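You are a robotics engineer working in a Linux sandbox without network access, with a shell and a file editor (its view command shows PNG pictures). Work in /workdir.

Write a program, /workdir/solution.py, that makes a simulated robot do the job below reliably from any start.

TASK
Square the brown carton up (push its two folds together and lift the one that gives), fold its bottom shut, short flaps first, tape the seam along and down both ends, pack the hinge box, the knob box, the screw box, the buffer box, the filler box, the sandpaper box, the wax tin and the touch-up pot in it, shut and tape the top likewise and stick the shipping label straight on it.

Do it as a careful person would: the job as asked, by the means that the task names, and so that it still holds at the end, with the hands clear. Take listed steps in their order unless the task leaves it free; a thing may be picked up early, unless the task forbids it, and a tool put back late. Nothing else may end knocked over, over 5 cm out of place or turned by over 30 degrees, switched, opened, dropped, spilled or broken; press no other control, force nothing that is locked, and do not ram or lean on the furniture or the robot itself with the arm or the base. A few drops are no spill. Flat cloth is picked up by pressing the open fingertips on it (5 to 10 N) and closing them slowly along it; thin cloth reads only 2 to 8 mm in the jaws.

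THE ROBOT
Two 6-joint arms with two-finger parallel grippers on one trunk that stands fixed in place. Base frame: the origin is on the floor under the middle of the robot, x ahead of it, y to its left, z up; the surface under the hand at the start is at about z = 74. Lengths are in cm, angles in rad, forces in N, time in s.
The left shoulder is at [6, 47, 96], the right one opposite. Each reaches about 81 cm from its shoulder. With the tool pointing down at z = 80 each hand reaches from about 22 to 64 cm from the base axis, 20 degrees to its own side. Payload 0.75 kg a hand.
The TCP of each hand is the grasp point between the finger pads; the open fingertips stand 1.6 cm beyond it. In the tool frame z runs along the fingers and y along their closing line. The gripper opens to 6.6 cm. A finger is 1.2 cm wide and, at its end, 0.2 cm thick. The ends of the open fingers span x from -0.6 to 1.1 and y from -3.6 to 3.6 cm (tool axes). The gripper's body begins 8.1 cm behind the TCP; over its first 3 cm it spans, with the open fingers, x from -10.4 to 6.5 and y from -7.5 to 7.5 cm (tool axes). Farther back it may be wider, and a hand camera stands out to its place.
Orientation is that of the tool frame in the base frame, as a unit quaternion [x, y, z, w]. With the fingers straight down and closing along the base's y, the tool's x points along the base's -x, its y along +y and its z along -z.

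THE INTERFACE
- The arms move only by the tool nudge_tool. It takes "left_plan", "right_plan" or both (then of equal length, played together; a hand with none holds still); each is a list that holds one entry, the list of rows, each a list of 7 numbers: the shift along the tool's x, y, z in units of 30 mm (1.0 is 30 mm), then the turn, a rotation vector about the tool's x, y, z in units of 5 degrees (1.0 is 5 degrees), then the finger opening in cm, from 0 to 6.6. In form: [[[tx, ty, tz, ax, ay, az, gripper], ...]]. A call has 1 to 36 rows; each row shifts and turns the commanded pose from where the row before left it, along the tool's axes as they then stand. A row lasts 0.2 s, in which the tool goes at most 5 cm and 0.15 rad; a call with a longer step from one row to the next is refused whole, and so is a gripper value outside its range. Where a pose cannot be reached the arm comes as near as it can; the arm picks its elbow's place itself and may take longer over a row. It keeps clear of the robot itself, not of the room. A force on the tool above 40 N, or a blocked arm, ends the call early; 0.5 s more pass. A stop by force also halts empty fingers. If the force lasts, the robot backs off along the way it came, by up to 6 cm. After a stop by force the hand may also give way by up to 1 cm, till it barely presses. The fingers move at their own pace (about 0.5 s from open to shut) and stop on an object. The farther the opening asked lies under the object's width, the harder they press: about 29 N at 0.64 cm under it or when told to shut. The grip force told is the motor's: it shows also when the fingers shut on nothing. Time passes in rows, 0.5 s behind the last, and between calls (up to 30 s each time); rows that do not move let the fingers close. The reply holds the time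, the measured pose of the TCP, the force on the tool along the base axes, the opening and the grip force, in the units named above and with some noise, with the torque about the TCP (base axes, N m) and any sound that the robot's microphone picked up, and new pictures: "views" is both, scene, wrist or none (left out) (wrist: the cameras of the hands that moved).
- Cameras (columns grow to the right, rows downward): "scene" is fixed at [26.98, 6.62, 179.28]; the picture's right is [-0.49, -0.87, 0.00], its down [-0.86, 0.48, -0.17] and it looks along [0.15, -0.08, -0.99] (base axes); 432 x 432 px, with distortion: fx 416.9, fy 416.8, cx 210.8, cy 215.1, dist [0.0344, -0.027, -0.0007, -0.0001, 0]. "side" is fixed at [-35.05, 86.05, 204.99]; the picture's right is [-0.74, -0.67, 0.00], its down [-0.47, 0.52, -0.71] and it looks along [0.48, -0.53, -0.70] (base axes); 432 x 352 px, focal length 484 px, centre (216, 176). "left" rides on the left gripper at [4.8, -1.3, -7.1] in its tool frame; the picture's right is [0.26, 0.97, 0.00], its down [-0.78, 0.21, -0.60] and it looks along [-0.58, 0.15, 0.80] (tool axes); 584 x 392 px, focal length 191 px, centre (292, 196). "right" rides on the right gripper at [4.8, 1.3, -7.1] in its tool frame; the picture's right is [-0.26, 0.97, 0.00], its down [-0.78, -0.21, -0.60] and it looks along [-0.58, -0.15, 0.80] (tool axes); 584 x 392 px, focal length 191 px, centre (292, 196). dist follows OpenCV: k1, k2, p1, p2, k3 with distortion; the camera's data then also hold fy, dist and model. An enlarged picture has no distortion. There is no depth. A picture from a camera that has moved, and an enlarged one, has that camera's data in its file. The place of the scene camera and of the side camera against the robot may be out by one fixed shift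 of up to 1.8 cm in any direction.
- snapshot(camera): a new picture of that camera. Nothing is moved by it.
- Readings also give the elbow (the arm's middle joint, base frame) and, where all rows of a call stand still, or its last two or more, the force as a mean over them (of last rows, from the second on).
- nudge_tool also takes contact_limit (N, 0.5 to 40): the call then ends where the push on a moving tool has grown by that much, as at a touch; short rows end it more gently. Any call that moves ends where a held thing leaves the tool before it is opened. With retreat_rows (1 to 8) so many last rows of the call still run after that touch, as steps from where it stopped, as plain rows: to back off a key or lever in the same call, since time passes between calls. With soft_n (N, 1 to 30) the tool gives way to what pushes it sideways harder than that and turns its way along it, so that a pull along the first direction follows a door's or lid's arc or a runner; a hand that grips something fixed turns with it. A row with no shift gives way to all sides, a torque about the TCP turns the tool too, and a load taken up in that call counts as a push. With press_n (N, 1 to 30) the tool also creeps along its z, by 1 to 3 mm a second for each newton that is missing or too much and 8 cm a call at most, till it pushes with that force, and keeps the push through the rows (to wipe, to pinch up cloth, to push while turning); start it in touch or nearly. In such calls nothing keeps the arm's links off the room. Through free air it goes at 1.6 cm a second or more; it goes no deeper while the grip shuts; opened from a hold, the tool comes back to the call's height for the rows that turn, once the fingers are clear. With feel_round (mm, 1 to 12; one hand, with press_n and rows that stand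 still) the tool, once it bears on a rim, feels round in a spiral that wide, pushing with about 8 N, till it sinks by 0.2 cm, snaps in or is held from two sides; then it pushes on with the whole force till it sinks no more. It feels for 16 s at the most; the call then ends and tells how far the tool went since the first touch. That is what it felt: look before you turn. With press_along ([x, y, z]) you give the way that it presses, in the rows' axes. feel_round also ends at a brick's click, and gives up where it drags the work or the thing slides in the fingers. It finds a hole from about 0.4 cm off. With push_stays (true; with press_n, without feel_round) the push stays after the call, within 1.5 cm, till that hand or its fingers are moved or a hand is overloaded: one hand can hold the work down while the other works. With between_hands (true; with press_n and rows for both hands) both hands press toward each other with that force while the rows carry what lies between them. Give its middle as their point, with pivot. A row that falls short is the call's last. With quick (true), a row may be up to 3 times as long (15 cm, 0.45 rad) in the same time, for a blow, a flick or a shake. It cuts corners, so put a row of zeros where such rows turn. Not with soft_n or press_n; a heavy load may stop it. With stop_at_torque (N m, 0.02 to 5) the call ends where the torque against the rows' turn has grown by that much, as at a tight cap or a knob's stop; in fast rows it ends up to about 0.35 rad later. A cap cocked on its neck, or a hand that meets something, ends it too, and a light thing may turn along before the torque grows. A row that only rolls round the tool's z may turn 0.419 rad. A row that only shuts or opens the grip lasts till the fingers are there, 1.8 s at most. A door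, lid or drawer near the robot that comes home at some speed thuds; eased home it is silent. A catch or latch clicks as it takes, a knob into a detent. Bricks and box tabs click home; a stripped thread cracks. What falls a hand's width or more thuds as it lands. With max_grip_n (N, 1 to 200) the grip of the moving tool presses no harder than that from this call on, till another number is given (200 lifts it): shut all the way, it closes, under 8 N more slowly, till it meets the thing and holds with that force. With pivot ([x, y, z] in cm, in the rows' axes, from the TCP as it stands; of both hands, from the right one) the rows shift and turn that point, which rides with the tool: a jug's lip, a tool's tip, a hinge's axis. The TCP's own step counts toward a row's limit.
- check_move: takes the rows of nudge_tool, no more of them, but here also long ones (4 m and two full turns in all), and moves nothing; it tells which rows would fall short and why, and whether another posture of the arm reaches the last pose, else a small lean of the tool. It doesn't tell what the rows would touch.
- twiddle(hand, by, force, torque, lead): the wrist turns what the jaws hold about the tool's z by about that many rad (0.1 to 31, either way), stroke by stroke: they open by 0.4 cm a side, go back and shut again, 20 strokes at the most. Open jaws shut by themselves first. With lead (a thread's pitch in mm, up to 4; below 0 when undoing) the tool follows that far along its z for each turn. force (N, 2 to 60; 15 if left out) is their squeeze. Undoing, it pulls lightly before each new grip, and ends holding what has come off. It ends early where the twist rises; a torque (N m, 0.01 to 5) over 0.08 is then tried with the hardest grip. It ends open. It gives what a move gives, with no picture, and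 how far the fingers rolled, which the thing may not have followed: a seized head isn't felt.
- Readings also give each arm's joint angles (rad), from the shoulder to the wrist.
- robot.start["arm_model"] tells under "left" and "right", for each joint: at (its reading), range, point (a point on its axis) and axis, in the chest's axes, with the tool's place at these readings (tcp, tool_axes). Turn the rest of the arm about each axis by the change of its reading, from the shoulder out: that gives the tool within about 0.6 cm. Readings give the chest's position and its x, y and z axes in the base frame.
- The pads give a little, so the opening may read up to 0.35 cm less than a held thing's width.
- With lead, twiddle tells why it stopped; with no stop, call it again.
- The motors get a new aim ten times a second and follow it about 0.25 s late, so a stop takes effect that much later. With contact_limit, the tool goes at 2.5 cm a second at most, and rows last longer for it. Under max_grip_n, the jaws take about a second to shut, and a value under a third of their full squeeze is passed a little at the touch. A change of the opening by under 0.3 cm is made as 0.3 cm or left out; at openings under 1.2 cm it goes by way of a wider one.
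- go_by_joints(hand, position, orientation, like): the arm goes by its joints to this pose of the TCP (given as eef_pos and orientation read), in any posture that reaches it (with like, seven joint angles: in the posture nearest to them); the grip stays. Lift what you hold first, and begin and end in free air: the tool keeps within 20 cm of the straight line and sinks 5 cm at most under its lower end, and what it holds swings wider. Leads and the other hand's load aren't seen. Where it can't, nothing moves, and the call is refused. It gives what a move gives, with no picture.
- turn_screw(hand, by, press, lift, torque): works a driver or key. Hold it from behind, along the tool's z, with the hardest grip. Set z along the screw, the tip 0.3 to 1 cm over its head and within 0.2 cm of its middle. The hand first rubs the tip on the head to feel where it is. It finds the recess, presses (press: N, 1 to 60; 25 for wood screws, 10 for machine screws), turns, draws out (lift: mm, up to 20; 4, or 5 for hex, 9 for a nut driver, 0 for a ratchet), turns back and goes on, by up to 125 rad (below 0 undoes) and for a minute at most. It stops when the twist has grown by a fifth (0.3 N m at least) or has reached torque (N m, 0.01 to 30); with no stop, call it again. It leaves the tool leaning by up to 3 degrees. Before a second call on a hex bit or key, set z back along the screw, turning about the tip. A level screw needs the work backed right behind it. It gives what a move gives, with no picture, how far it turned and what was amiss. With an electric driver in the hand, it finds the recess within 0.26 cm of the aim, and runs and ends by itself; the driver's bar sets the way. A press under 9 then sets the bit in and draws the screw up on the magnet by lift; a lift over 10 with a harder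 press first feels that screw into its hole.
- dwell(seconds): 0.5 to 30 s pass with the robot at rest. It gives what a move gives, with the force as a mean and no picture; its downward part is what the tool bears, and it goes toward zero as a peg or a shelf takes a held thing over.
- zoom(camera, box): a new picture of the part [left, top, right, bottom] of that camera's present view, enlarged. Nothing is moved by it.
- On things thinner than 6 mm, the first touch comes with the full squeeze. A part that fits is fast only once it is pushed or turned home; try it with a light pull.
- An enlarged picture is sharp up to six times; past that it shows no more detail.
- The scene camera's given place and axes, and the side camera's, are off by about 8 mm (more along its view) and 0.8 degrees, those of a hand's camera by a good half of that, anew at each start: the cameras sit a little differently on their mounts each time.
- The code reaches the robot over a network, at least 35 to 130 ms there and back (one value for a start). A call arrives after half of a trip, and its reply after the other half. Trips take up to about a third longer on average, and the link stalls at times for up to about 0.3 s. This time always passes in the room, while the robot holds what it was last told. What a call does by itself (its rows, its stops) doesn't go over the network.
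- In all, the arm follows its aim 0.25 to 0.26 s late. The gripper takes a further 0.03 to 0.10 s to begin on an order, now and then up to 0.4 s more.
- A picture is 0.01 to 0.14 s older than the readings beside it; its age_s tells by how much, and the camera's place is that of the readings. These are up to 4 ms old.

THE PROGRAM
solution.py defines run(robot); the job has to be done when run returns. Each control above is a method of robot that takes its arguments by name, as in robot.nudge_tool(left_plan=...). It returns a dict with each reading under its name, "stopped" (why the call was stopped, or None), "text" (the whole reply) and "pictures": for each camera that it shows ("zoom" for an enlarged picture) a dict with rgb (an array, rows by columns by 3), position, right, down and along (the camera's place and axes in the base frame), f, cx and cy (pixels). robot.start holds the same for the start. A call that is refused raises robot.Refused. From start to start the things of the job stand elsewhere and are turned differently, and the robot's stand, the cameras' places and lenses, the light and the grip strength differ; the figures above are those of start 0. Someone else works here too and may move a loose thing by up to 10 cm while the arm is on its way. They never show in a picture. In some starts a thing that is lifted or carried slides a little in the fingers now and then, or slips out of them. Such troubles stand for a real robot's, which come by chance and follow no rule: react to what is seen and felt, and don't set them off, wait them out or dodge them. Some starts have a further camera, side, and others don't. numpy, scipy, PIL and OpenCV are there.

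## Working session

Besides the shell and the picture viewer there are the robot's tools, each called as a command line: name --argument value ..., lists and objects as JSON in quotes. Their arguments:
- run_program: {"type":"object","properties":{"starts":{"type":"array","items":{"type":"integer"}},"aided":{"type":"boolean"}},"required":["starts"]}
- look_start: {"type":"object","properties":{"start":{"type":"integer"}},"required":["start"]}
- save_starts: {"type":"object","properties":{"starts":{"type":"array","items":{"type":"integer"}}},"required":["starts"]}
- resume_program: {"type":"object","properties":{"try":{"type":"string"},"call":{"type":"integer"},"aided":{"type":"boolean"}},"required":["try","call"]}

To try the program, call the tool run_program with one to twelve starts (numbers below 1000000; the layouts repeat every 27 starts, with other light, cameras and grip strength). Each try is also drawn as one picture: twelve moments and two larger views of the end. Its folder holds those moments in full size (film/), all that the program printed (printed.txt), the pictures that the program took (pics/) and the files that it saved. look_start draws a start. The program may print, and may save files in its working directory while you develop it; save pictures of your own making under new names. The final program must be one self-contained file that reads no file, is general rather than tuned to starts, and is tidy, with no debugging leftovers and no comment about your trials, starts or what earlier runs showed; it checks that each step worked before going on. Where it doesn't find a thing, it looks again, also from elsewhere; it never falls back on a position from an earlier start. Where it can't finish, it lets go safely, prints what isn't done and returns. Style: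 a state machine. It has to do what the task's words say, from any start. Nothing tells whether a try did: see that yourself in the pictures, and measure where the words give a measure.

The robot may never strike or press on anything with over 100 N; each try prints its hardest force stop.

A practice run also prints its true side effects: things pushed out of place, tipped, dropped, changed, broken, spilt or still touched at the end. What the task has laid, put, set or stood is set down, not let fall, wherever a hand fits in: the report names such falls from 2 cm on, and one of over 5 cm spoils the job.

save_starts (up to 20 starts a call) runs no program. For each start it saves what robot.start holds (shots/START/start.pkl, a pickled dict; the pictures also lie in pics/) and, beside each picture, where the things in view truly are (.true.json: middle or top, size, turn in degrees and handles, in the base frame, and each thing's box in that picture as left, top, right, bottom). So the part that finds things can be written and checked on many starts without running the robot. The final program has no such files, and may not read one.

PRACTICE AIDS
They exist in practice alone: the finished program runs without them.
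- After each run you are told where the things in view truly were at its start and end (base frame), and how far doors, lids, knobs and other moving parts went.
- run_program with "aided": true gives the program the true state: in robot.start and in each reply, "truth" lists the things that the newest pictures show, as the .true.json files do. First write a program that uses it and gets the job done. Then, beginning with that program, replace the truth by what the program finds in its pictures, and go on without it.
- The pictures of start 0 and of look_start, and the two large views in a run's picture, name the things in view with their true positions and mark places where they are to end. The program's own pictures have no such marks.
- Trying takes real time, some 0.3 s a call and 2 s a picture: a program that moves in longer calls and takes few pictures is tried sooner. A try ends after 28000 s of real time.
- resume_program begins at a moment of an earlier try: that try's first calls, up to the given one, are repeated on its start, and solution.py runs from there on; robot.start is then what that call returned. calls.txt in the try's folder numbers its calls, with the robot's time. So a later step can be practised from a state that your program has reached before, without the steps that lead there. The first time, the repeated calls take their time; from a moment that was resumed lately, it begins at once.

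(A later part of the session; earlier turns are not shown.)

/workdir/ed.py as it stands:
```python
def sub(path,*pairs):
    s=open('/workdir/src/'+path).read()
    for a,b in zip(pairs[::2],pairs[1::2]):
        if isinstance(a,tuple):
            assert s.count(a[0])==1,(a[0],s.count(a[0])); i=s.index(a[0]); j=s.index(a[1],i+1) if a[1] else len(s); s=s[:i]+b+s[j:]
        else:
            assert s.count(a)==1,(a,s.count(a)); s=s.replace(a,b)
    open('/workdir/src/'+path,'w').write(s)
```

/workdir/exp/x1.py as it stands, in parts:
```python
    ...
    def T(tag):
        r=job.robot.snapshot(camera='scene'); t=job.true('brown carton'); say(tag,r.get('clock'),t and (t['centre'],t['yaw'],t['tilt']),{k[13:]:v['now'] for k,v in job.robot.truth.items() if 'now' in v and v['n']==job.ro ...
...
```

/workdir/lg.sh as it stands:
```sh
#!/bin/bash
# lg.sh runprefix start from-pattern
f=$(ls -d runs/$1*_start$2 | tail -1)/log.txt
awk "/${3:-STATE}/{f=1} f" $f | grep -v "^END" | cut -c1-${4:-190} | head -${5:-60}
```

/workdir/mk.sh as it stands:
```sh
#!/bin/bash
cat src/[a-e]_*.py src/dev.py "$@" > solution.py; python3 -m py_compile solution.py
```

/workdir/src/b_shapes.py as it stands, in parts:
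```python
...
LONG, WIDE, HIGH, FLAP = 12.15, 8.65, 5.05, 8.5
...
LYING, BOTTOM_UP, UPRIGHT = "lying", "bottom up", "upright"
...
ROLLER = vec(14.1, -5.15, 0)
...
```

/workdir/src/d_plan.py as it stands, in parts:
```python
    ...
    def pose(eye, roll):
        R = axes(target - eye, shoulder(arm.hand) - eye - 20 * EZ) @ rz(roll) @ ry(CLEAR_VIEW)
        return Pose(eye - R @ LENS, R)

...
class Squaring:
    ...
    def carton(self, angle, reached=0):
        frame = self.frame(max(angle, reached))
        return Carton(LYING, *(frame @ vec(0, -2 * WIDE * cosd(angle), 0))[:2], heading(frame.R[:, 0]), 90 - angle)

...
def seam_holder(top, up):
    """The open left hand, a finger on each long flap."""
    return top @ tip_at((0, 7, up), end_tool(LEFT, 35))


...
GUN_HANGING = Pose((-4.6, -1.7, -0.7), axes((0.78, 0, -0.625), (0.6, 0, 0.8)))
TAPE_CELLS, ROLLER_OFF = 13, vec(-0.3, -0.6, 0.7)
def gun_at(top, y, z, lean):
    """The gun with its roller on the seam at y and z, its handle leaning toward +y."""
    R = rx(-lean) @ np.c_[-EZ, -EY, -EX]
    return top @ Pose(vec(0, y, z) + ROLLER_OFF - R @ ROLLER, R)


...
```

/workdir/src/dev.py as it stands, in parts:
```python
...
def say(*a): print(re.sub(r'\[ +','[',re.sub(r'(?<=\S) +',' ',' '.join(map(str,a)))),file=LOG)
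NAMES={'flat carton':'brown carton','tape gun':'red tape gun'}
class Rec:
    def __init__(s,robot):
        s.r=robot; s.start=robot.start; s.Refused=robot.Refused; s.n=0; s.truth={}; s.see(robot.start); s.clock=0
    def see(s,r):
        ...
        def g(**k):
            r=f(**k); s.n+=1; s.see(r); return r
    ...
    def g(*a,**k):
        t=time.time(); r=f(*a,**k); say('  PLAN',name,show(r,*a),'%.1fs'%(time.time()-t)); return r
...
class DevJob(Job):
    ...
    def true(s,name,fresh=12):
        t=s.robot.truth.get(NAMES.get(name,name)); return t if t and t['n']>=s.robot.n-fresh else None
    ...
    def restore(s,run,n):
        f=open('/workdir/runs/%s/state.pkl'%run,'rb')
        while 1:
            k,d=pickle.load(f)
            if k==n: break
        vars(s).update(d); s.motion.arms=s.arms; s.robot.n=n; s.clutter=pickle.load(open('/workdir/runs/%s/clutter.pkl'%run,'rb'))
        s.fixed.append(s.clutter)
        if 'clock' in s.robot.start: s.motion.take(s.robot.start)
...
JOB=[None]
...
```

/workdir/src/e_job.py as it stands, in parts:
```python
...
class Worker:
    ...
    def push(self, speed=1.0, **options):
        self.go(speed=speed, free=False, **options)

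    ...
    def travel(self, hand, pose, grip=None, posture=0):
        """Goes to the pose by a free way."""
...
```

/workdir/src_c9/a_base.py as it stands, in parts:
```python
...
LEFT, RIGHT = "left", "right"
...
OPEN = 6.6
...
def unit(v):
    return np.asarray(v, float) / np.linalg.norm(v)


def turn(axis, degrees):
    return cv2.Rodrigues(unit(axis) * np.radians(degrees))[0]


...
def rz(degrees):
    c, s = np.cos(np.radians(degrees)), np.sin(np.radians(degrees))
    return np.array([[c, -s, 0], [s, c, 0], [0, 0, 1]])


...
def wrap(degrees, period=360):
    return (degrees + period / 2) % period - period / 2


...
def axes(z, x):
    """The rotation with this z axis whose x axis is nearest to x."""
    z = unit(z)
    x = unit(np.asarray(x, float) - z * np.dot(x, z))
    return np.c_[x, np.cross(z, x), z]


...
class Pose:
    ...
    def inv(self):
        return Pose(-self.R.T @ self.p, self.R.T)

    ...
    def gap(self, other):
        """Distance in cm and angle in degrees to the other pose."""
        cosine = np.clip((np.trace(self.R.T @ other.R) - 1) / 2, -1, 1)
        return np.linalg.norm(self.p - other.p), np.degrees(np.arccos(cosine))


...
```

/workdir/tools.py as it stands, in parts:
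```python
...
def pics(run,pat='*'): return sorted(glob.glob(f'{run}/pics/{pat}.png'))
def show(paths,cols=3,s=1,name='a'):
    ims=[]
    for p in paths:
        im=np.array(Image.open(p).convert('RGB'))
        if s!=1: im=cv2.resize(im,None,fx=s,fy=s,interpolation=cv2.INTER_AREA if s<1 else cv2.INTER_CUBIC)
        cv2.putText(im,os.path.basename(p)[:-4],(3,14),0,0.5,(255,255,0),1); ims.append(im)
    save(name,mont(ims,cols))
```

```bash
cd /workdir && ./lg.sh 078 31 "STATE tape 232" 170 46; ./lg.sh 078 29 "STATE tape 344" 170 32
```

```text
STATE tape 232 t 481
233 485 tape:1978 l [28.5 -2. 102.7] e[-0.1 0. 0.1] F[2 -9 1] g6.6
234 488 tape:1979 l [28.8 -2.9 93.6] e[0.1 -0.8 2.8] F[-6 3 25] g6.6
  PLAN plan_tape_start -40 0.0s
235 489 tape:1981 r [58.8 -23.7 100.4] e[0.1 -0.1 -0.4] F[13 1 -5] g2.2
236 490 stick:1973 r [56.5 -22.1 100.4] e[0.2 -0.4 -0.4] F[12 1 -5] g2.2
237 491 stick:1973 r [56.4 -22.1 100.4] e[0.3 -0.6 -0.4] F[13 0 -4] g2.2
238 492 stick:1973 r [56.2 -22. 100.4] e[0.5 -0.8 -0.4] F[13 -2 -3] g2.2
239 493 stick:1973 r [56. -22. 100.4] e[0.7 -1.1 -0.3] F[14 -3 -5] g2.2
240 494 stick:1973 r [56. -21.9 101.2] e[0.4 -0.8 -0.4] F[-2 -2 -7] g2.2 heard: rip
241 496 tape:1983 r [57.7 -23. 103.4] e[0. -0.2 -0.4] F[1 1 -8] g2.2
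242 497 stick:1973 r [56.3 -22. 103.3] e[0.3 -0.6 -0.6] F[14 0 -3] g2.2 heard: rip
243 500 tape:1985 r [50.5 -17.3 112.3] e[0.1 -0.2 -0.4] F[9 2 0] g2.2
244 501 stick:1973 r [50.4 -17.4 111.1] e[-0. -0.3 1.3] F[9 1 8] g2.2 heard: rip
245 502 stick:1973 r [48.1 -15.5 111. ] e[-0. -0.2 1.2] F[8 3 6] g2.2 heard: rip
246 504 stick:1973 r [45.7 -13.6 111.1] e[-0. -0.2 1.1] F[7 3 4] g2.2
247 505 stick:1973 r [45.7 -13.5 111.1] e[-0.1 -0.1 1.5] F[7 2 7] g2.2
248 505 stick:1973 r [45.6 -13.4 110.8] e[-0.2 -0. 1.7] F[6 2 7] g2.2 heard: rip
249 507 stick:1973 r [43. -11.5 111.1] e[-0.1 -0.2 1.3] F[6 2 7] g2.2 heard: rip
250 508 stick:1973 r [40.2 -9.4 111.6] e[-0. -0.3 1.4] F[7 3 7] g2.2 heard: rip
251 514 tape:1989 l [37.5 -1.8 96.4] e[-0.2 0.1 0. ] F[-8 7 -1] g6.6
252 516 tape:1990 l [37.7 -3. 93.7] e[0. -0.9 3. ] F[6 -6 26] g6.6
253 518 stick:1973 r [37. -6.9 111.9] e[-0. -0.3 1.4] F[1 -1 0] g2.2 heard: rip
254 519 stick:1973 r [33.9 -4.1 112.3] e[0.2 -0.1 1.4] F[-2 -5 4] g2.2 heard: rip
255 521 stick:1973 r [30.2 -1.2 112.4] e[0.2 -0.1 1.3] F[0 -6 4] g2.2 heard: rip
256 523 stick:1973 r [26.2 1.8 112.2] e[0.1 -0.1 1.1] F[0 -6 2] g2.2 heard: rip, rip
  NOTE 256 stick:1973 heard: rip, rip
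257 527 tape:1992 r [12.9 11.7 103.7] e[-0.8 0.1 -1.2] F[1 -6 -4] g2.2
258 528 stick:1973 r [13.9 10.6 104.2] e[-1.6 0.4 -0.7] F[-8 17 -3] g2.3
259 530 tape:1994 r [14. 11.3 101.3] e[-0.4 0.3 -0.7] F[0 1 -1] g2.3
260 531 stick:1973 r [14.1 10.6 101.4] e[-1.5 0.4 -0.6] F[-7 16 -4] g2.3
261 532 stick:1973 r [14.2 10.5 101.4] e[-1.6 0.5 -0.6] F[-8 17 -4] g2.3
262 532 stick:1973 r [14.4 10.2 101.5] e[-1.9 0.5 -0.5] F[-8 18 -4] g2.3
263 533 stick:1973 r [14.5 9.9 101.5] e[-2.1 0.5 -0.5] F[-10 18 -4] g2.4
264 534 stick:1973 r [14.7 10. 100.6] e[-1.6 0.4 -0.6] F[-4 -4 -3] g2.4
265 535 stick:1973 r [14.7 10. 102.3] e[-1.6 0.4 -0.5] F[-4 5 -8] g2.4
266 536 stick:1973 r [15. 9.5 101.7] e[-2.1 0.5 -0.3] F[-10 17 -4] g2.5
TROUBLE tape 266 the tape does not stick [1995, 1976]
STATE recover 267 t 536
268 537 unhand:2203 l [37.5 -3. 93.6] e[-0.1 -1. 2.9] F[1 -1 24] g6.6
269 540 draw_back:1547 l [38.9 -1.2 99.9] e[0.1 -0. 0.3] F[0 -1 -3] g6.6
270 541 draw_back:1547 r [13.5 8.5 106.3] e[-0.5 0.1 -0.6] F[0 2 -7] g2.3
271 542 draw_back:1547 r [10.3 8. 110.7] e[-0.4 0.1 -0.7] F[4 -12 -8] g2.3 heard: snap
272 544 draw_back:1547 r [7.3 7.6 112. ] e[0. 0. 0.] F[4 -13 -8] g2.3 right hand out of reach, approached as far as the arm can: row 3 (row 3: the arm would meet the robo
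  NOTE 272 draw_back:1547 right hand out of reach, approached as far as the arm can: row 3 (row 3: the arm would meet the robot's body; short by 0.8 cm and 0.0 rad)
273 547 park:1533 l [28. 33. 109.8] e[0. 0. -0.2] F[5 -4 3] g6.6
STATE tape 344 t 743
345 747 tape:1978 l [29.7 -3.4 102.7] e[-0.2 0.1 0.1] F[3 -10 2] g6.6
346 750 tape:1979 l [30.2 -4. 93.3] e[0.3 -0.5 2.4] F[-3 2 18] g6.5
  PLAN plan_tape_start -40 0.0s
347 752 tape:1981 r [60. -25.9 101.9] e[0.1 -0.3 0.6] F[11 -1 -6] g2.2
348 754 stick:1973 r [58. -24.4 101.9] e[0.4 -0.7 0.7] F[11 0 -5] g2.2
349 754 stick:1973 r [57.7 -24.3 102.1] e[0.5 -0.9 0.9] F[12 -3 -4] g2.2
350 755 stick:1973 r [57.5 -24.3 102. ] e[0.6 -1.2 0.7] F[13 -3 -4] g2.2 heard: rip
351 757 tape:1983 r [58.8 -25.1 104.9] e[-0. -0.3 0.5] F[1 1 -7] g2.2
352 758 stick:1973 r [57.7 -24.3 105.2] e[0.5 -0.9 0.9] F[13 -3 -2] g2.2 heard: rip
353 761 tape:1985 r [51.8 -19. 114.1] e[0.2 -0.2 0.8] F[9 2 -2] g2.2
354 762 stick:1973 r [51.8 -18.8 111.1] e[0.2 -0. 0.8] F[0 0 2] g2.2
355 763 stick:1973 r [51.8 -18.7 110.9] e[0.3 0. 1. ] F[1 0 4] g2.2 heard: rip
356 765 stick:1973 r [49.8 -17.1 111.2] e[0.4 -0.1 1.2] F[9 2 0] g2.2
357 765 stick:1973 r [49.7 -16.9 110.9] e[0.3 0. 1.4] F[6 2 3] g2.2 heard: rip
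358 767 stick:1973 r [47.4 -15. 111.2] e[0.4 -0. 1.5] F[8 2 1] g2.2
359 768 stick:1973 r [47.4 -14.8 111.1] e[0.4 0.1 1.7] F[7 1 5] g2.2 heard: rip
360 769 stick:1973 r [44.7 -12.8 111.5] e[0.3 0. 1.9] F[7 3 3] g2.2 heard: rip
361 771 stick:1973 r [41.9 -10.2 111.9] e[0.4 0.2 1.8] F[7 3 4] g2.2 heard: rip
362 776 tape:1989 l [38.9 -3.6 96.6] e[-0. -0.1 0.2] F[-12 11 -2] g6.6
363 778 tape:1990 l [38.8 -4.4 93.4] e[-0.1 -0.8 2.7] F[8 -8 21] g6.6
364 780 stick:1973 r [38.7 -7.7 112.3] e[0.3 0.2 1.9] F[2 0 2] g2.2 heard: rip
365 782 stick:1973 r [35.6 -4.6 112.6] e[0.5 0.5 1.9] F[0 -5 3] g2.2 heard: rip
366 783 stick:1973 r [32.1 -1.6 112.8] e[0.6 0.6 1.9] F[-1 -6 4] g2.2 heard: rip
367 785 stick:1973 r [28.4 1.7 112.7] e[0.7 0.7 1.8] F[0 -6 4] g2.2 heard: rip
368 790 tape:1992 r [15.7 12.4 104.4] e[0.5 1.2 -0.8] F[1 -4 -4] g2.2
369 791 stick:1973 r [16.4 11.2 105.2] e[-0.6 1.5 0.1] F[-5 16 -3] g2.3 heard: rip
370 792 tape:1994 r [16.4 11.8 101.8] e[0.5 1.2 -0.5] F[0 1 -1] g2.2
371 794 stick:1973 r [16.6 11.1 102.3] e[-0.4 1.4 0. ] F[-6 15 -5] g2.2 heard: rip
372 795 tape:1997 r [19.1 9. 104.8] e[-0.4 1.4 -0. ] F[-3 13 -4] g2.3 heard: snap
373 798 tape:2002 r [22.2 6.6 115.7] e[-0.1 1.3 0.1] F[0 0 -7] g2.3
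374 802 tape:2005 l [35.8 12.3 104.9] e[-0.1 -0.2 0.3] F[9 -5 1] g6.6 r [31.1 -0.7 118.2] e[0. 1.1 0.4] F[3 8 0] g2.2
```

```bash
cd /workdir && cat > exp/tp.py <<'EOF'

def tape_lab(robot,run_,call):
    job=JOB[0]=DevJob(robot); job.restore(run_,call); s=job; top=s.carton.top; heard=s.motion.heard
    def TR(tag=''):
        s.robot.snapshot(camera='right'); t=s.true('tape gun',0); c=s.true('brown carton',40)
        if not t: say('   TRUE ?'); return
        G=s.arms[RIGHT].pose@s.hanging.inv()
        d=unit(np.array(t['centre'])-t['handles'][0]); z=unit(G.R[:,2]-d*(d@G.R[:,2])); T=Pose(t['centre'],axes(z,turn(z,-10.36)@d))
        up=s.carton.stance==UPRIGHT; yaw=s.carton.values[2]; yaw+=wrap(c['yaw']+90-yaw,180)
        C=Pose(c['centre'],rz(yaw))@Pose((-WIDE if up else WIDE,0,HIGH))
        say('   TRUE',tag,C.inv()@(T@ROLLER),'est',top.inv()@(G@ROLLER),'carton',(top.inv()@C).p,'age',s.robot.n-c['n'],'rips',heard['rip'],'snap',heard['snap'])
    def roll(*way,speed=0.8,x=0):
        s.push(right=[gun_at(top@Pose((x,0,0)),*step)@s.hanging for step in way],speed=speed,spin=5)
    s.travel(LEFT,seam_holder(top,10),OPEN); s.push(left=seam_holder(top,-1.8))
    return s,top,heard,TR,roll
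EOF
cat > exp/x2.py <<'EOF'

def run(robot):
    s,top,heard,TR,roll=tape_lab(robot,'078_start31',184)
    roll((-17,-2,-40),(-15.3,-6,-40),speed=2); TR('free')
    for z in np.arange(-6,0.6,0.4): roll((-11.5,z,-40)); TR('z%.1f'%z)
    roll((-14.5, 0, -35), (-14.5, 3.3, -20), (-12.6, 3.3, -15), speed=1.4); TR()
    for y in np.arange(-12.6,-5,0.45): roll((y,0.2,-15)); TR('y%.1f'%y)
    for y in np.arange(-5,-11,-1.3): roll((y,0.2,-15)); TR('back y%.1f'%y)
    roll((-10,3,-15),(0,3,-5)); TR('skip')
    roll((0,0.2,-5)); TR('skip')
    s.robot.snapshot(camera='scene'); s.robot.snapshot(camera='left')
EOF
./mk.sh exp/tp.py exp/x2.py
```

```text
(no output)
```

resume_program --try "078_start31" --call 184 --aided true

```text
start 31: the program ran to its end; ended at 437 s after 90 calls; force stops 0; side effects: kit carton back bottom is still touched; kit carton front bottom is still touched; kit gun is still touched; picture: runs/080_start31/film.png
truly, at the start (base frame, cm): brown carton middle [35.8, -15.6, 74.2], turned -90.0 degrees; hinge box middle [34.7, 16.6, 75.8], turned 121.0 degrees; brown carton inside top [31.3, -15.6, 82.8], turned -90.0 degrees; knob box middle [33.5, 3.8, 76.0], turned -55.0 degrees; screw box middle [57.4, -5.9, 75.4], turned -35.0 degrees; buffer box middle [39.5, 24.7, 75.1], turned -2.0 degrees; filler box middle [57.6, -20.7, 75.1], turned 94.0 degrees; sandpaper box middle [48.0, 22.0, 75.2], turned 88.0 degrees; wax tin middle [46.1, 8.0, 75.3], turned -178.0 degrees; touch-up pot middle [54.6, 13.8, 76.0], turned -63.0 degrees; shipping label middle [70.9, -40.3, 81.5], turned -99.0 degrees; brown carton left wall middle [35.8, -12.1, 74.9], turned to 2.0 degrees (shut 90.0, open 0.0); brown carton back wall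 middle [35.8, -32.6, 75.2], turned to 178.0 degrees (shut 90.0, open 0.0); brown carton front top flap middle [45.2, -15.6, 74.2], turned to 0.0 degrees (shut 90.0, open 0.0); brown carton left top flap middle [44.8, -12.1, 74.9], turned to 0.0 degrees (shut 90.0, open 0.0); brown carton front bottom flap middle [26.4, -15.6, 74.2], turned to 0.0 degrees (shut 90.0, open 0.0)
truly, at the end (base frame, cm): brown carton middle [29.0, -13.8, 87.6], turned -41.0 degrees; hinge box middle [60.3, 43.1, 75.8], turned 176.0 degrees; brown carton inside top [34.7, -7.2, 92.1], turned -41.0 degrees; knob box middle [56.9, 22.1, 76.0], turned 64.0 degrees; screw box middle [57.4, -5.9, 75.4], turned -35.0 degrees; buffer box middle [39.5, 24.7, 75.1], turned -2.0 degrees; filler box middle [57.6, -20.7, 75.1], turned 94.0 degrees; sandpaper box middle [48.0, 22.0, 75.2], turned 88.0 degrees; wax tin middle [46.1, 8.0, 75.3], turned -178.0 degrees; touch-up pot middle [54.6, 13.8, 76.0], turned -63.0 degrees; shipping label middle [70.9, -40.3, 81.5], turned -99.0 degrees; brown carton left bottom flap middle [28.7, -2.3, 91.2], turned to 104.6 degrees (shut 90.0, open 0.0); brown carton front bottom flap middle [31.8, -10.5, 92.7], turned to 89.9 degrees (shut 90.0, open 0.0); brown carton left wall middle [25.7, 0.5, 87.6], turned to 87.6 degrees (shut 90.0, open 0.0); red tape gun middle [40.6, -11.8, 107.7], turned 84.0 degrees; brown carton back bottom flap middle [38.0, -4.3, 92.7], turned to 90.7 degrees (shut 90.0, open 0.0)
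truly, parts that move: brown carton left wall turns from 90 (shut) to 0 (open) degrees: 2 at the start, 2 to 88.8 on the way, 87.6 at the end; brown carton back wall turns from 90 (shut) to 0 (open) degrees: 178 at the start, 91.9 to 178 on the way, 92.3 at the end; brown carton front top flap turns from 90 (shut) to 0 (open) degrees: 0 at the start, 0 to 0 on the way, 0 at the end; brown carton left top flap turns from 90 (shut) to 0 (open) degrees: 0 at the start, 0 to 1.4 on the way, 1.1 at the end; brown carton front bottom flap turns from 90 (shut) to 0 (open) degrees: 0 at the start, -1.3 to 90.6 on the way, 89.9 at the end; brown carton back bottom flap turns from 90 (shut) to 0 (open) degrees: -4.6 at the start, -4.6 to 90.7 on the way, 90.7 at the end; brown carton right bottom flap turns from 90 (shut) to 0 (open) degrees: 34.6 at the start, 13.2 to 172 on the way, 104.7 at the end; brown carton right wall turns from 90 (shut) to 0 (open) degrees: 79.7 at the start, 78.2 to 88.8 on the way, 88.1 at the end
```

```bash
cd /workdir && cat > tl.sh <<'EOF'
#!/bin/bash
# tl.sh runprefix : tape lab summary
awk '/ r \[/{match($0,/ r \[.*/); r=substr($0,RSTART); sub(/ r \[[^]]*\] /,"",r); sub(/g[0-9.]+/,"",r); sub(/heard.*/,"",r)} /TRUE/{sub(/ +TRUE /,""); print $0, r} /FAIL|NOTE|TROUBLE|Error/{print}' runs/$1*/log.txt | cut -c1-${2:-170}
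EOF
chmod +x tl.sh; ./tl.sh 080
```

```text
free [2.73 -16.34 -7.42] est [-0.51 -16.12 -5.92] carton [-0.27 0.26 0.05] age 0 rips 0 snap 0 e[0.1 -0.2 -0.7] F[12 1 -5] 
z-6.0 [2.69 -13.76 -7.61] est [-0.61 -13.59 -6.12] carton [-0.35 0.2 0.05] age 0 rips 0 snap 0 e[0.6 -1.1 -0.4] F[13 -3 -5] 
z-5.6 [2.69 -13.85 -7.54] est [-0.58 -13.5 -5.95] carton [-0.35 0.2 0.05] age 0 rips 0 snap 0 e[0.5 -0.8 -0.5] F[4 -3 -8] 
z-5.2 [2.78 -13.92 -7.32] est [-0.6 -13.51 -5.61] carton [-0.35 0.2 0.05] age 0 rips 0 snap 0 e[0.5 -0.9 -0.5] F[4 -3 -9] 
z-4.8 [2.65 -14. -7.06] est [-0.63 -13.48 -5.18] carton [-0.35 0.2 0.05] age 0 rips 0 snap 0 e[0.4 -0.9 -0.5] F[5 -2 -9] 
z-4.4 [2.7 -13.84 -6.52] est [-0.67 -13.42 -4.77] carton [-0.35 0.2 0.05] age 0 rips 0 snap 0 e[0.4 -0.9 -0.5] F[5 -2 -8] 
z-4.0 [2.87 -13.85 -6.12] est [-0.54 -13.51 -4.35] carton [-0.35 0.2 0.05] age 0 rips 0 snap 0 e[0.5 -0.8 -0.5] F[3 -3 -8] 
z-3.6 [2.88 -13.85 -5.72] est [-0.58 -13.46 -3.96] carton [-0.35 0.2 0.05] age 0 rips 0 snap 0 e[0.5 -0.9 -0.5] F[4 -1 -9] 
z-3.2 [2.88 -13.85 -5.32] est [-0.55 -13.51 -3.57] carton [-0.35 0.2 0.05] age 0 rips 0 snap 0 e[0.5 -0.9 -0.5] F[4 -2 -9] 
z-2.8 [2.93 -13.93 -4.92] est [-0.52 -13.41 -3.18] carton [-0.35 0.2 0.05] age 0 rips 0 snap 0 e[0.5 -0.7 -0.5] F[4 -2 -8] 
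z-2.4 [2.77 -13.78 -4.54] est [-0.53 -13.41 -2.88] carton [-0.35 0.2 0.05] age 0 rips 0 snap 0 e[0.5 -0.7 -0.7] F[6 -2 -8] 
z-2.0 [2.79 -13.98 -4.41] est [-0.52 -13.37 -2.53] carton [-0.35 0.2 0.05] age 0 rips 0 snap 0 e[0.5 -0.7 -0.7] F[5 -2 -9] 
z-1.6 [2.8 -13.98 -3.81] est [-0.5 -13.37 -1.96] carton [-0.35 0.2 0.05] age 0 rips 0 snap 0 e[0.5 -0.7 -0.6] F[4 -3 -8] 
z-1.2 [2.81 -13.85 -3.32] est [-0.61 -13.37 -1.6 ] carton [-0.35 0.2 0.05] age 0 rips 0 snap 0 e[0.4 -0.7 -0.6] F[5 -2 -9] 
z-0.8 [2.83 -13.85 -3.02] est [-0.6 -13.39 -1.25] carton [-0.35 0.2 0.05] age 0 rips 0 snap 0 e[0.5 -0.7 -0.6] F[4 -3 -9] 
z-0.4 [2.8 -13.88 -2.68] est [-0.66 -13.34 -0.75] carton [-0.35 0.2 0.05] age 0 rips 0 snap 0 e[0.4 -0.7 -0.5] F[4 -2 -8] 
z0.0 [2.74 -13.78 -2.04] est [-0.55 -13.4 -0.3 ] carton [-0.35 0.2 0.05] age 0 rips 0 snap 0 e[0.5 -0.7 -0.5] F[4 -3 -8] 
z0.4 [2.64 -13.83 -1.73] est [-0.59 -13.34 -0.03] carton [-0.35 0.2 0.05] age 0 rips 0 snap 0 e[0.5 -0.7 -0.6] F[6 -1 -8] 
[2.99 -14.35 1.88] est [-0.42 -13.41 3.33] carton [-0.35 0.2 0.05] age 0 rips 0 snap 0 e[0.3 -0.2 -0.8] F[10 2 -2] 
y-12.6 [3.03 -14.2 -1.02] est [-0.38 -13.35 0.5 ] carton [-0.35 0.2 0.05] age 0 rips 0 snap 0 e[0.2 -0.1 -0.5] F[8 3 -2] 
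y-12.2 [2.81 -13.97 -1.23] est [-0.39 -12.97 0.32] carton [-0.35 0.2 0.05] age 0 rips 0 snap 0 e[0.4 -0.2 -0.7] F[9 2 -3] 
y-11.7 [2.77 -13.92 -1.28] est [-0.52 -12.98 0.22] carton [-0.35 0.2 0.05] age 0 rips 0 snap 0 e[0.5 -0.5 -0.7] F[11 2 -1] 
y-11.3 [2.79 -13.81 -1.23] est [-0.6 -12.91 0.18] carton [-0.35 0.2 0.05] age 0 rips 0 snap 0 e[0.6 -0.7 -0.7] F[11 1 -2] 
y-10.8 [2.7 -13.92 -1.35] est [-0.61 -12.87 0.13] carton [-0.35 0.2 0.05] age 0 rips 0 snap 0 e[0.7 -0.9 -0.6] F[12 0 -1] 
y-10.4 [2.74 -14. -1.52] est [-0.67 -12.8 0.03] carton [-0.35 0.2 0.05] age 0 rips 0 snap 0 e[0.8 -1.1 -0.6] F[13 0 -3] 
y-9.9 [2.62 -13.98 -1.53] est [-0.73 -12.54 0.02] carton [-0.35 0.2 0.05] age 0 rips 0 snap 0 e[0.8 -1.1 -0.6] F[13 0 -2] 
y-9.5 [2.62 -13.76 -1.54] est [-0.69 -12.2 0.13] carton [-0.35 0.2 0.05] age 0 rips 0 snap 0 e[0.9 -1.1 -0.4] F[13 -2 -2] 
y-9.0 [2.72 -13.78 -1.69] est [-0.71 -11.9 0.13] carton [-0.35 0.2 0.05] age 0 rips 0 snap 0 e[0.9 -1.2 -0.4] F[13 -1 -1] 
y-8.6 [2.54 -13.86 -1.85] est [-0.69 -11.55 0.1 ] carton [-0.35 0.2 0.05] age 0 rips 0 snap 0 e[1. -1.2 -0.4] F[13 -1 -2] 
y-8.1 [2.56 -13.79 -1.95] est [-0.71 -11.33 -0.03] carton [-0.35 0.2 0.05] age 0 rips 0 snap 0 e[1.1 -1.3 -0.5] F[13 -1 -2] 
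y-7.7 [2.54 -13.84 -2.04] est [-0.68 -11.23 -0.06] carton [-0.35 0.2 0.05] age 0 rips 0 snap 0 e[1.3 -1.4 -0.5] F[13 -1 -2] 
y-7.2 [2.46 -13.98 -2.03] est [-0.72 -11.21 -0.14] carton [-0.35 0.2 0.05] age 0 rips 0 snap 0 e[1.4 -1.6 -0.5] F[14 -2 -1] 
y-6.8 [2.5 -13.87 -2.07] est [-0.71 -11.16 -0.12] carton [-0.35 0.2 0.05] age 0 rips 0 snap 0 e[1.6 -1.8 -0.4] F[15 -2 -2] 
y-6.3 [2.43 -13.89 -2.16] est [-0.83 -10.84 -0.24] carton [-0.35 0.2 0.05] age 0 rips 0 snap 0 e[1.6 -1.9 -0.5] F[16 -3 -3] 
y-5.9 [2.38 -13.85 -2.29] est [-0.69 -10.33 -0.28] carton [-0.35 0.2 0.05] age 0 rips 0 snap 0 e[1.6 -1.7 -0.5] F[15 -2 -3] 
y-5.4 [2.1 -13.9 -2.45] est [-0.68 -9.8 -0.29] carton [-0.35 0.2 0.05] age 0 rips 1 snap 0 e[1.6 -1.7 -0.6] F[15 -2 -3]  
back y-5.0 [2.18 -13.87 -2.48] est [-0.72 -9.7 -0.28] carton [-0.35 0.2 0.05] age 0 rips 1 snap 0 e[1.6 -1.8 -0.5] F[16 -4 -3] 
back y-6.3 [1.96 -13.84 -2.54] est [-0.86 -9.69 -0.12] carton [-0.35 0.2 0.05] age 0 rips 1 snap 0 e[1.1 -1.3 -0.6] F[-1 -6 -7] 
back y-7.6 [2.04 -13.9 -2.48] est [-0.9 -9.81 0.04] carton [-0.35 0.2 0.05] age 0 rips 1 snap 0 e[0.7 -0.9 -0.6] F[-4 -5 -6] 
back y-8.9 [1.89 -13.8 -2.38] est [-0.67 -10.6 0.08] carton [-0.35 0.2 0.05] age 0 rips 1 snap 0 e[0.6 -0.6 -0.7] F[-6 -4 -7] 
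back y-10.2 [1.8 -13.79 -2.13] est [-0.63 -11.49 0.22] carton [-0.35 0.2 0.05] age 0 rips 1 snap 0 e[0.4 -0.4 -0.6] F[-6 -5 -6] 
skip [1.82 -1.59 1.55] est [-0.48 -0.67 3.16] carton [-0.35 0.2 0.05] age 0 rips 1 snap 1 e[0.2 -0.2 -0.6] F[6 4 -2]  
skip [2.12 -1.15 1.52] est [0.36 -0.54 2.98] carton [-0.35 0.2 0.05] age 0 rips 1 snap 1 e[-0.1 -0.4 2. ] F[6 2 12] 
```

```bash
cd /workdir && python3 - <<'EOF'
from ed import sub
sub('exp/tp.py',"    s.travel(LEFT,seam_holder(top,10),OPEN)","""    s.robot.snapshot(camera='right'); t=s.true('tape gun',0); G=s.arms[RIGHT].pose@s.hanging.inv()
    d=unit(np.array(t['centre'])-t['handles'][0]); z=unit(G.R[:,2]-d*(d@G.R[:,2])); T=Pose(t['centre'],axes(z,turn(z,-10.36)@d))
    s.hanging=T.inv()@s.arms[RIGHT].pose; say('hanging',s.hanging.p,s.hanging.gap(GUN_HANGING)); ROLLER_OFF[:]=(0,0,0.5)
    s.travel(LEFT,seam_holder(top,10),OPEN)""")
sub('exp/tp.py',"'carton',(top.inv()@C).p,'age',s.robot.n-c['n'],","")
EOF
cat > exp/x2.py <<'EOF'

def run(robot):
    s,top,heard,TR,roll=tape_lab(robot,'078_start31',184)
    roll((-17,-2,-40),(-15.3,-6.5,-40),speed=2); TR('free')
    for z in np.arange(-6.4,0.7,0.4): roll((-11.5,z,-40)); TR('z%.1f'%z)
    roll((-14.5, 0, -35), (-14.5, 3.3, -20), (-12.6, 3.3, -15), speed=1.4); TR()
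    for y in np.arange(-12.2,-7,0.6): roll((y,0.0,-15)); TR('y%.1f'%y)
    roll((-7.4,2.5,-15),(-2.7,2.5,-15)); TR('hop')
    roll((-2.7,0,-15)); TR('down')
    for y in np.arange(-3.6,-11,-1.35): roll((y,0.0,-15)); TR('back y%.1f'%y)
    for y in np.arange(-8,2,1.8): roll((y,0.0,-15)); TR('fwd y%.1f'%y)
    for z in (3,5,7,9,12): roll((1,z,-15)); TR('lift')
    roll((-8,3,-15),(-8,0,-15)); TR('again on tape')
    for y in np.arange(-6,5,1.8): roll((y,0.0,-15)); TR('fwd y%.1f'%y)
    roll((4,9,-15))
    s.robot.snapshot(camera='scene'); s.robot.snapshot(camera='left')
EOF
./mk.sh exp/tp.py exp/x2.py
```

```text
Traceback (most recent call last):
  File "<stdin>", line 2, in <module>
  File "/workdir/ed.py", line 2, in sub
    s=open('/workdir/src/'+path).read()
      ~~~~^^^^^^^^^^^^^^^^^^^^^^
FileNotFoundError: [Errno 2] No such file or directory: '/workdir/src/exp/tp.py'
```

resume_program --try "078_start31" --call 184 --aided true

```text
start 31: the program ran to its end; ended at 460 s after 117 calls; force stops 0; side effects: kit carton back bottom is still touched; kit carton front bottom is still touched; kit gun is still touched; picture: runs/081_start31/film.png
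truly, at the start (base frame, cm): brown carton middle [35.8, -15.6, 74.2], turned -90.0 degrees; hinge box middle [34.7, 16.6, 75.8], turned 121.0 degrees; brown carton inside top [31.3, -15.6, 82.8], turned -90.0 degrees; knob box middle [33.5, 3.8, 76.0], turned -55.0 degrees; screw box middle [57.4, -5.9, 75.4], turned -35.0 degrees; buffer box middle [39.5, 24.7, 75.1], turned -2.0 degrees; filler box middle [57.6, -20.7, 75.1], turned 94.0 degrees; sandpaper box middle [48.0, 22.0, 75.2], turned 88.0 degrees; wax tin middle [46.1, 8.0, 75.3], turned -178.0 degrees; touch-up pot middle [54.6, 13.8, 76.0], turned -63.0 degrees; shipping label middle [70.9, -40.3, 81.5], turned -99.0 degrees; brown carton left wall middle [35.8, -12.1, 74.9], turned to 2.0 degrees (shut 90.0, open 0.0); brown carton back wall middle [35.8, -32.6, 75.2], turned to 178.0 degrees (shut 90.0, open 0.0); brown carton front top flap middle [45.2, -15.6, 74.2], turned to 0.0 degrees (shut 90.0, open 0.0); brown carton left top flap middle [44.8, -12.1, 74.9], turned to 0.0 degrees (shut 90.0, open 0.0); brown carton front bottom flap middle [26.4, -15.6, 74.2], turned to 0.0 degrees (shut 90.0, open 0.0)
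truly, at the end (base frame, cm): brown carton middle [29.1, -13.8, 87.6], turned -40.0 degrees; hinge box middle [60.3, 43.1, 75.8], turned 176.0 degrees; brown carton inside top [34.7, -7.2, 92.1], turned -40.0 degrees; knob box middle [56.9, 22.1, 76.0], turned 64.0 degrees; screw box middle [57.4, -5.9, 75.4], turned -35.0 degrees; buffer box middle [39.5, 24.7, 75.1], turned -2.0 degrees; filler box middle [57.6, -20.7, 75.1], turned 94.0 degrees; sandpaper box middle [48.0, 22.0, 75.2], turned 88.0 degrees; wax tin middle [46.1, 8.0, 75.3], turned -178.0 degrees; touch-up pot middle [54.6, 13.8, 76.0], turned -63.0 degrees; shipping label middle [70.9, -40.3, 81.5], turned -99.0 degrees; brown carton left bottom flap middle [28.8, -2.4, 91.2], turned to 104.6 degrees (shut 90.0, open 0.0); brown carton front bottom flap middle [31.9, -10.5, 92.7], turned to 90.6 degrees (shut 90.0, open 0.0); brown carton left wall middle [25.7, 0.5, 87.6], turned to 87.6 degrees (shut 90.0, open 0.0); red tape gun middle [39.0, -10.6, 112.9], turned 133.0 degrees; brown carton back bottom flap middle [38.0, -4.4, 92.6], turned to 90.7 degrees (shut 90.0, open 0.0)
truly, parts that move: brown carton left wall turns from 90 (shut) to 0 (open) degrees: 2 at the start, 2 to 88.1 on the way, 87.6 at the end; brown carton back wall turns from 90 (shut) to 0 (open) degrees: 178 at the start, 91.9 to 178 on the way, 92.4 at the end; brown carton front top flap turns from 90 (shut) to 0 (open) degrees: 0 at the start, 0 to 0 on the way, 0 at the end; brown carton left top flap turns from 90 (shut) to 0 (open) degrees: 0 at the start, 0 to 0 on the way, 0 at the end; brown carton front bottom flap turns from 90 (shut) to 0 (open) degrees: 0 at the start, 0 to 90.6 on the way, 90.6 at the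 end; brown carton back bottom flap turns from 90 (shut) to 0 (open) degrees: 51.5 at the start, 51.5 to 90.8 on the way, 90.7 at the end; brown carton right bottom flap turns from 90 (shut) to 0 (open) degrees: 104.7 at the start, 104.7 to 104.7 on the way, 104.7 at the end; brown carton left bottom flap turns from 90 (shut) to 0 (open) degrees: 104.7 at the start, 104.6 to 104.7 on the way, 104.6 at the end
```

```bash
cd /workdir && grep hanging runs/081*/log.txt; ./tl.sh 081
```

```text
free [2.91 -16.09 -7.73] est [-0.43 -16.18 -6.37] carton [-0.29 0.12 0.05] age 0 rips 0 snap 0 e[0.1 -0.2 -0.6] F[11 0 -5] 
z-6.4 [2.86 -13.9 -8.17] est [-0.63 -13.6 -6.61] carton [-0.29 0.12 0.05] age 0 rips 0 snap 0 e[0.5 -1.1 -0.4] F[13 -3 -5] 
z-6.0 [2.79 -13.92 -8.02] est [-0.6 -13.55 -6.26] carton [-0.29 0.12 0.05] age 0 rips 0 snap 0 e[0.6 -0.9 -0.4] F[4 -2 -8] 
z-5.6 [2.71 -13.84 -7.72] est [-0.61 -13.42 -5.96] carton [-0.29 0.12 0.05] age 0 rips 0 snap 0 e[0.5 -0.8 -0.5] F[4 -3 -10] 
z-5.2 [2.58 -13.89 -7.41] est [-0.72 -13.37 -5.58] carton [-0.29 0.12 0.05] age 0 rips 0 snap 0 e[0.4 -0.8 -0.6] F[4 -2 -8] 
z-4.8 [2.49 -13.82 -6.93] est [-0.72 -13.39 -5.14] carton [-0.35 0.2 0.05] age 0 rips 0 snap 0 e[0.4 -0.8 -0.5] F[5 -2 -10] 
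z-4.4 [2.68 -13.97 -6.61] est [-0.63 -13.41 -4.72] carton [-0.35 0.2 0.05] age 0 rips 0 snap 0 e[0.5 -0.8 -0.5] F[5 -2 -10] 
z-4.0 [2.68 -13.97 -6.21] est [-0.6 -13.41 -4.23] carton [-0.35 0.2 0.05] age 0 rips 0 snap 0 e[0.5 -0.8 -0.4] F[4 -2 -9] 
z-3.6 [2.76 -13.78 -5.64] est [-0.63 -13.41 -3.95] carton [-0.35 0.2 0.05] age 0 rips 0 snap 0 e[0.5 -0.8 -0.6] F[4 -3 -9] 
z-3.2 [2.78 -13.78 -5.24] est [-0.55 -13.43 -3.48] carton [-0.35 0.2 0.05] age 0 rips 0 snap 0 e[0.5 -0.8 -0.5] F[4 -3 -9] 
z-2.8 [2.83 -13.89 -5.07] est [-0.62 -13.42 -3.17] carton [-0.35 0.2 0.05] age 0 rips 0 snap 0 e[0.5 -0.8 -0.6] F[6 -2 -8] 
z-2.4 [2.94 -13.93 -4.62] est [-0.55 -13.44 -2.78] carton [-0.35 0.2 0.05] age 0 rips 0 snap 0 e[0.6 -0.8 -0.6] F[4 -2 -8] 
z-2.0 [2.78 -13.78 -4.14] est [-0.61 -13.43 -2.43] carton [-0.35 0.2 0.05] age 0 rips 0 snap 0 e[0.5 -0.8 -0.7] F[4 -2 -8] 
z-1.6 [2.85 -13.89 -3.87] est [-0.57 -13.46 -1.99] carton [-0.35 0.2 0.05] age 0 rips 0 snap 0 e[0.5 -0.8 -0.6] F[4 -2 -9] 
z-1.2 [2.78 -13.78 -3.24] est [-0.57 -13.44 -1.54] carton [-0.35 0.2 0.05] age 0 rips 0 snap 0 e[0.5 -0.8 -0.6] F[4 -2 -9] 
z-0.8 [2.85 -13.85 -3.02] est [-0.66 -13.43 -1.28] carton [-0.35 0.2 0.05] age 0 rips 0 snap 0 e[0.5 -0.8 -0.7] F[5 -1 -9] 
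z-0.4 [2.77 -13.82 -2.59] est [-0.61 -13.42 -0.72] carton [-0.35 0.2 0.05] age 0 rips 0 snap 0 e[0.5 -0.8 -0.6] F[4 -3 -8] 
z0.0 [2.87 -13.85 -2.12] est [-0.61 -13.44 -0.37] carton [-0.35 0.2 0.05] age 0 rips 0 snap 0 e[0.5 -0.8 -0.6] F[4 -1 -9] 
z0.4 [2.79 -13.78 -1.64] est [-0.53 -13.46 0.08] carton [-0.35 0.2 0.05] age 0 rips 0 snap 0 e[0.6 -0.8 -0.5] F[5 -2 -10] 
[2.9 -14.33 1.99] est [-0.48 -13.41 3.47] carton [-0.35 0.2 0.05] age 0 rips 0 snap 0 e[0.3 -0.3 -0.6] F[10 2 -1] 
y-12.2 [2.82 -13.81 -1.36] est [-0.52 -12.99 0.05] carton [-0.35 0.2 0.05] age 0 rips 0 snap 0 e[0.3 -0.3 -0.8] F[10 2 -2] 
y-11.6 [2.96 -13.79 -1.37] est [-0.49 -12.92 0.08] carton [-0.35 0.2 0.05] age 0 rips 0 snap 0 e[0.4 -0.5 -0.6] F[11 1 -2] 
y-11.0 [2.83 -13.83 -1.48] est [-0.61 -12.87 -0.11] carton [-0.35 0.2 0.05] age 0 rips 0 snap 0 e[0.6 -0.8 -0.7] F[12 1 -3] 
y-10.4 [2.74 -13.81 -1.7 ] est [-0.62 -12.83 -0.25] carton [-0.35 0.2 0.05] age 0 rips 0 snap 0 e[0.9 -1.1 -0.7] F[12 0 -2] 
y-9.8 [2.65 -13.84 -1.83] est [-0.65 -12.44 -0.27] carton [-0.35 0.2 0.05] age 0 rips 0 snap 0 e[0.9 -1.1 -0.7] F[13 -1 -2] 
y-9.2 [2.63 -13.81 -2.05] est [-0.63 -11.91 -0.2 ] carton [-0.35 0.2 0.05] age 0 rips 0 snap 0 e[0.9 -1.1 -0.6] F[13 -2 -2] 
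y-8.6 [2.72 -13.9 -2.09] est [-0.62 -11.44 -0.06] carton [-0.35 0.2 0.05] age 0 rips 0 snap 0 e[0.9 -1.2 -0.4] F[12 -2 -2] 
y-8.0 [2.68 -13.9 -2.18] est [-0.61 -11.27 -0.2 ] carton [-0.35 0.2 0.05] age 0 rips 0 snap 0 e[1.2 -1.4 -0.5] F[14 -1 -2] 
y-7.4 [2.63 -13.94 -2.27] est [-0.6 -11.15 -0.26] carton [-0.35 0.2 0.05] age 0 rips 0 snap 0 e[1.3 -1.5 -0.4] F[15 -3 -1] 
hop [1.97 -3.85 1.55] est [-0.45 -3.59 3.17] carton [-0.35 0.2 0.05] age 0 rips 0 snap 0 e[0. -0.3 0. ] F[6 2 -2] 
down [2.02 -1.55 1.56] est [0.54 -2.65 2.36] carton [-0.35 0.2 0.05] age 0 rips 0 snap 0 e[0.1 -0.1 1.3] F[4 1 9] 
back y-3.6 [2.08 -1.66 1.45] est [0.34 -3.04 2.03] carton [-0.35 0.2 0.05] age 0 rips 0 snap 0 e[-0.1 0.2 0.9] F[-5 -1 2] 
back y-5.0 [1.46 -2.6 1.31] est [0.25 -4.19 1.83] carton [-0.35 0.2 0.05] age 0 rips 0 snap 0 e[-0.2 0.3 0.6] F[-6 -2 0] 
back y-6.3 [1.26 -3.75 1.48] est [0.27 -5.59 1.76] carton [-0.35 0.2 0.05] age 0 rips 0 snap 0 e[-0.1 0.3 0.6] F[-6 -1 0] 
back y-7.7 [1.38 -5.13 1.36] est [0.35 -6.92 1.76] carton [-0.35 0.2 0.05] age 0 rips 0 snap 0 e[-0.1 0.4 0.5] F[-7 -2 2] 
back y-9.0 [1.36 -6.47 1.36] est [0.29 -8.26 1.74] carton [-0.35 0.2 0.05] age 0 rips 0 snap 0 e[-0.1 0.3 0.5] F[-7 -1 1] 
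back y-10.3 [1.34 -7.82 1.36] est [0.27 -9.62 1.78] carton [-0.35 0.2 0.05] age 0 rips 0 snap 0 e[-0.1 0.3 0.6] F[-6 0 1] 
fwd y-8.0 [0.9 -6.77 1.48] est [0.31 -8.54 1.8 ] carton [-0.35 0.35 0.05] age 0 rips 0 snap 0 e[0.2 -0.3 0.9] F[7 2 4] 
fwd y-6.2 [1.25 -4.98 1.36] est [0.29 -6.71 1.69] carton [-0.35 0.35 0.05] age 0 rips 0 snap 0 e[0.3 -0.2 0.8] F[7 3 5] 
fwd y-4.4 [1.15 -3.35 1.38] est [0.39 -4.92 1.69] carton [-0.35 0.35 0.05] age 0 rips 0 snap 0 e[0.3 -0.1 0.8] F[6 3 5] 
fwd y-2.6 [1.12 -1.27 1.53] est [0.4 -3.1 1.71] carton [-0.35 0.35 0.05] age 0 rips 0 snap 0 e[0.2 -0.2 0.9] F[7 3 5] 
fwd y-0.8 [0.91 0.67 1.43] est [0.27 -1.17 1.66] carton [-0.35 0.35 0.05] age 0 rips 0 snap 0 e[0.2 -0.1 0.8] F[6 5 5] 
fwd y1.0 [0.76 2.22 1.29] est [0.22 0.59 1.64] carton [-0.35 0.35 0.05] age 0 rips 0 snap 0 e[0.2 -0.2 0.8] F[6 4 4] 
lift [0.85 -0.21 2.36] est [-0.46 0.33 4.07] carton [-0.35 0.35 0.05] age 0 rips 1 snap 0 e[-0.1 -0.2 0.4] F[-2 -1 -7]  
lift [0.87 0.12 4.59] est [-0.41 0.46 6.11] carton [-0.35 0.35 0.05] age 0 rips 1 snap 0 e[-0.2 -0.1 0.4] F[-6 -5 -8] 
lift [0.94 0.11 5.58] est [-0.41 0.42 7.17] carton [-0.35 0.35 0.05] age 0 rips 1 snap 0 e[0.1 0.1 -0.6] F[-6 -4 -9] 
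lift [1.02 0.03 7.69] est [-0.33 0.42 9.25] carton [-0.35 0.35 0.05] age 0 rips 1 snap 0 e[0.1 0.1 -0.5] F[-6 -5 -8] 
lift [1.03 0.04 10.69] est [-0.26 0.41 12.17] carton [-0.35 0.35 0.05] age 0 rips 1 snap 1 e[0.2 0.2 -0.6] F[-7 -4 -10]  
again on tape [1.17 -5.96 1.37] est [0.75 -7.73 1.53] carton [-0.29 0.27 0.05] age 0 rips 1 snap 1 e[0.5 0.2 0.3] F[6 1 12] 
fwd y-6.0 [0.38 -4.63 1.37] est [0.15 -6.46 1.68] carton [-0.29 0.27 0.05] age 0 rips 2 snap 1 e[0.2 -0.1 0.8] F[7 3 5]  
fwd y-4.2 [0.32 -2.87 1.35] est [0.19 -4.64 1.7 ] carton [-0.29 0.27 0.05] age 0 rips 3 snap 1 e[0.2 -0.1 0.8] F[8 4 4]  
fwd y-2.4 [0.5 -1.17 1.39] est [0.2 -2.97 1.53] carton [-0.29 0.27 0.05] age 0 rips 4 snap 1 e[0.3 -0.1 0.7] F[8 3 4]  
fwd y-0.6 [0.35 0.84 1.47] est [0.21 -1.05 1.62] carton [-0.29 0.27 0.05] age 0 rips 5 snap 1 e[0.2 -0. 0.8] F[7 3 4]  
fwd y1.2 [0.28 2.62 1.37] est [0.09 0.79 1.57] carton [-0.29 0.27 0.05] age 0 rips 6 snap 1 e[0.1 -0. 0.7] F[7 5 4]  
fwd y3.0 [0.12 4.33 1.4 ] est [0.13 2.61 1.64] carton [-0.29 0.27 0.05] age 0 rips 7 snap 1 e[0.1 -0. 0.8] F[6 4 4]  
fwd y4.8 [0.12 4.71 1.38] est [0.37 3.43 1.95] carton [-0.29 0.27 0.05] age 0 rips 7 snap 1 e[0.6 -0.4 1.3] F[7 2 6] 
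```

```bash
cd /workdir && python3 -c "
from tools import *
P=pics('runs/081_start31'); print(P[-4:])
show([pics('runs/081_start31','*_right')[-1],pics('runs/081_start31','*_left')[-1],pics('runs/081_start31','*_scene')[-1]]+pics('runs/081_start31','*_right')[-22:-21],2,1.3)"
```

```text
['runs/081_start31/pics/339_right.png', 'runs/081_start31/pics/341_right.png', 'runs/081_start31/pics/343_scene.png', 'runs/081_start31/pics/344_left.png']
```

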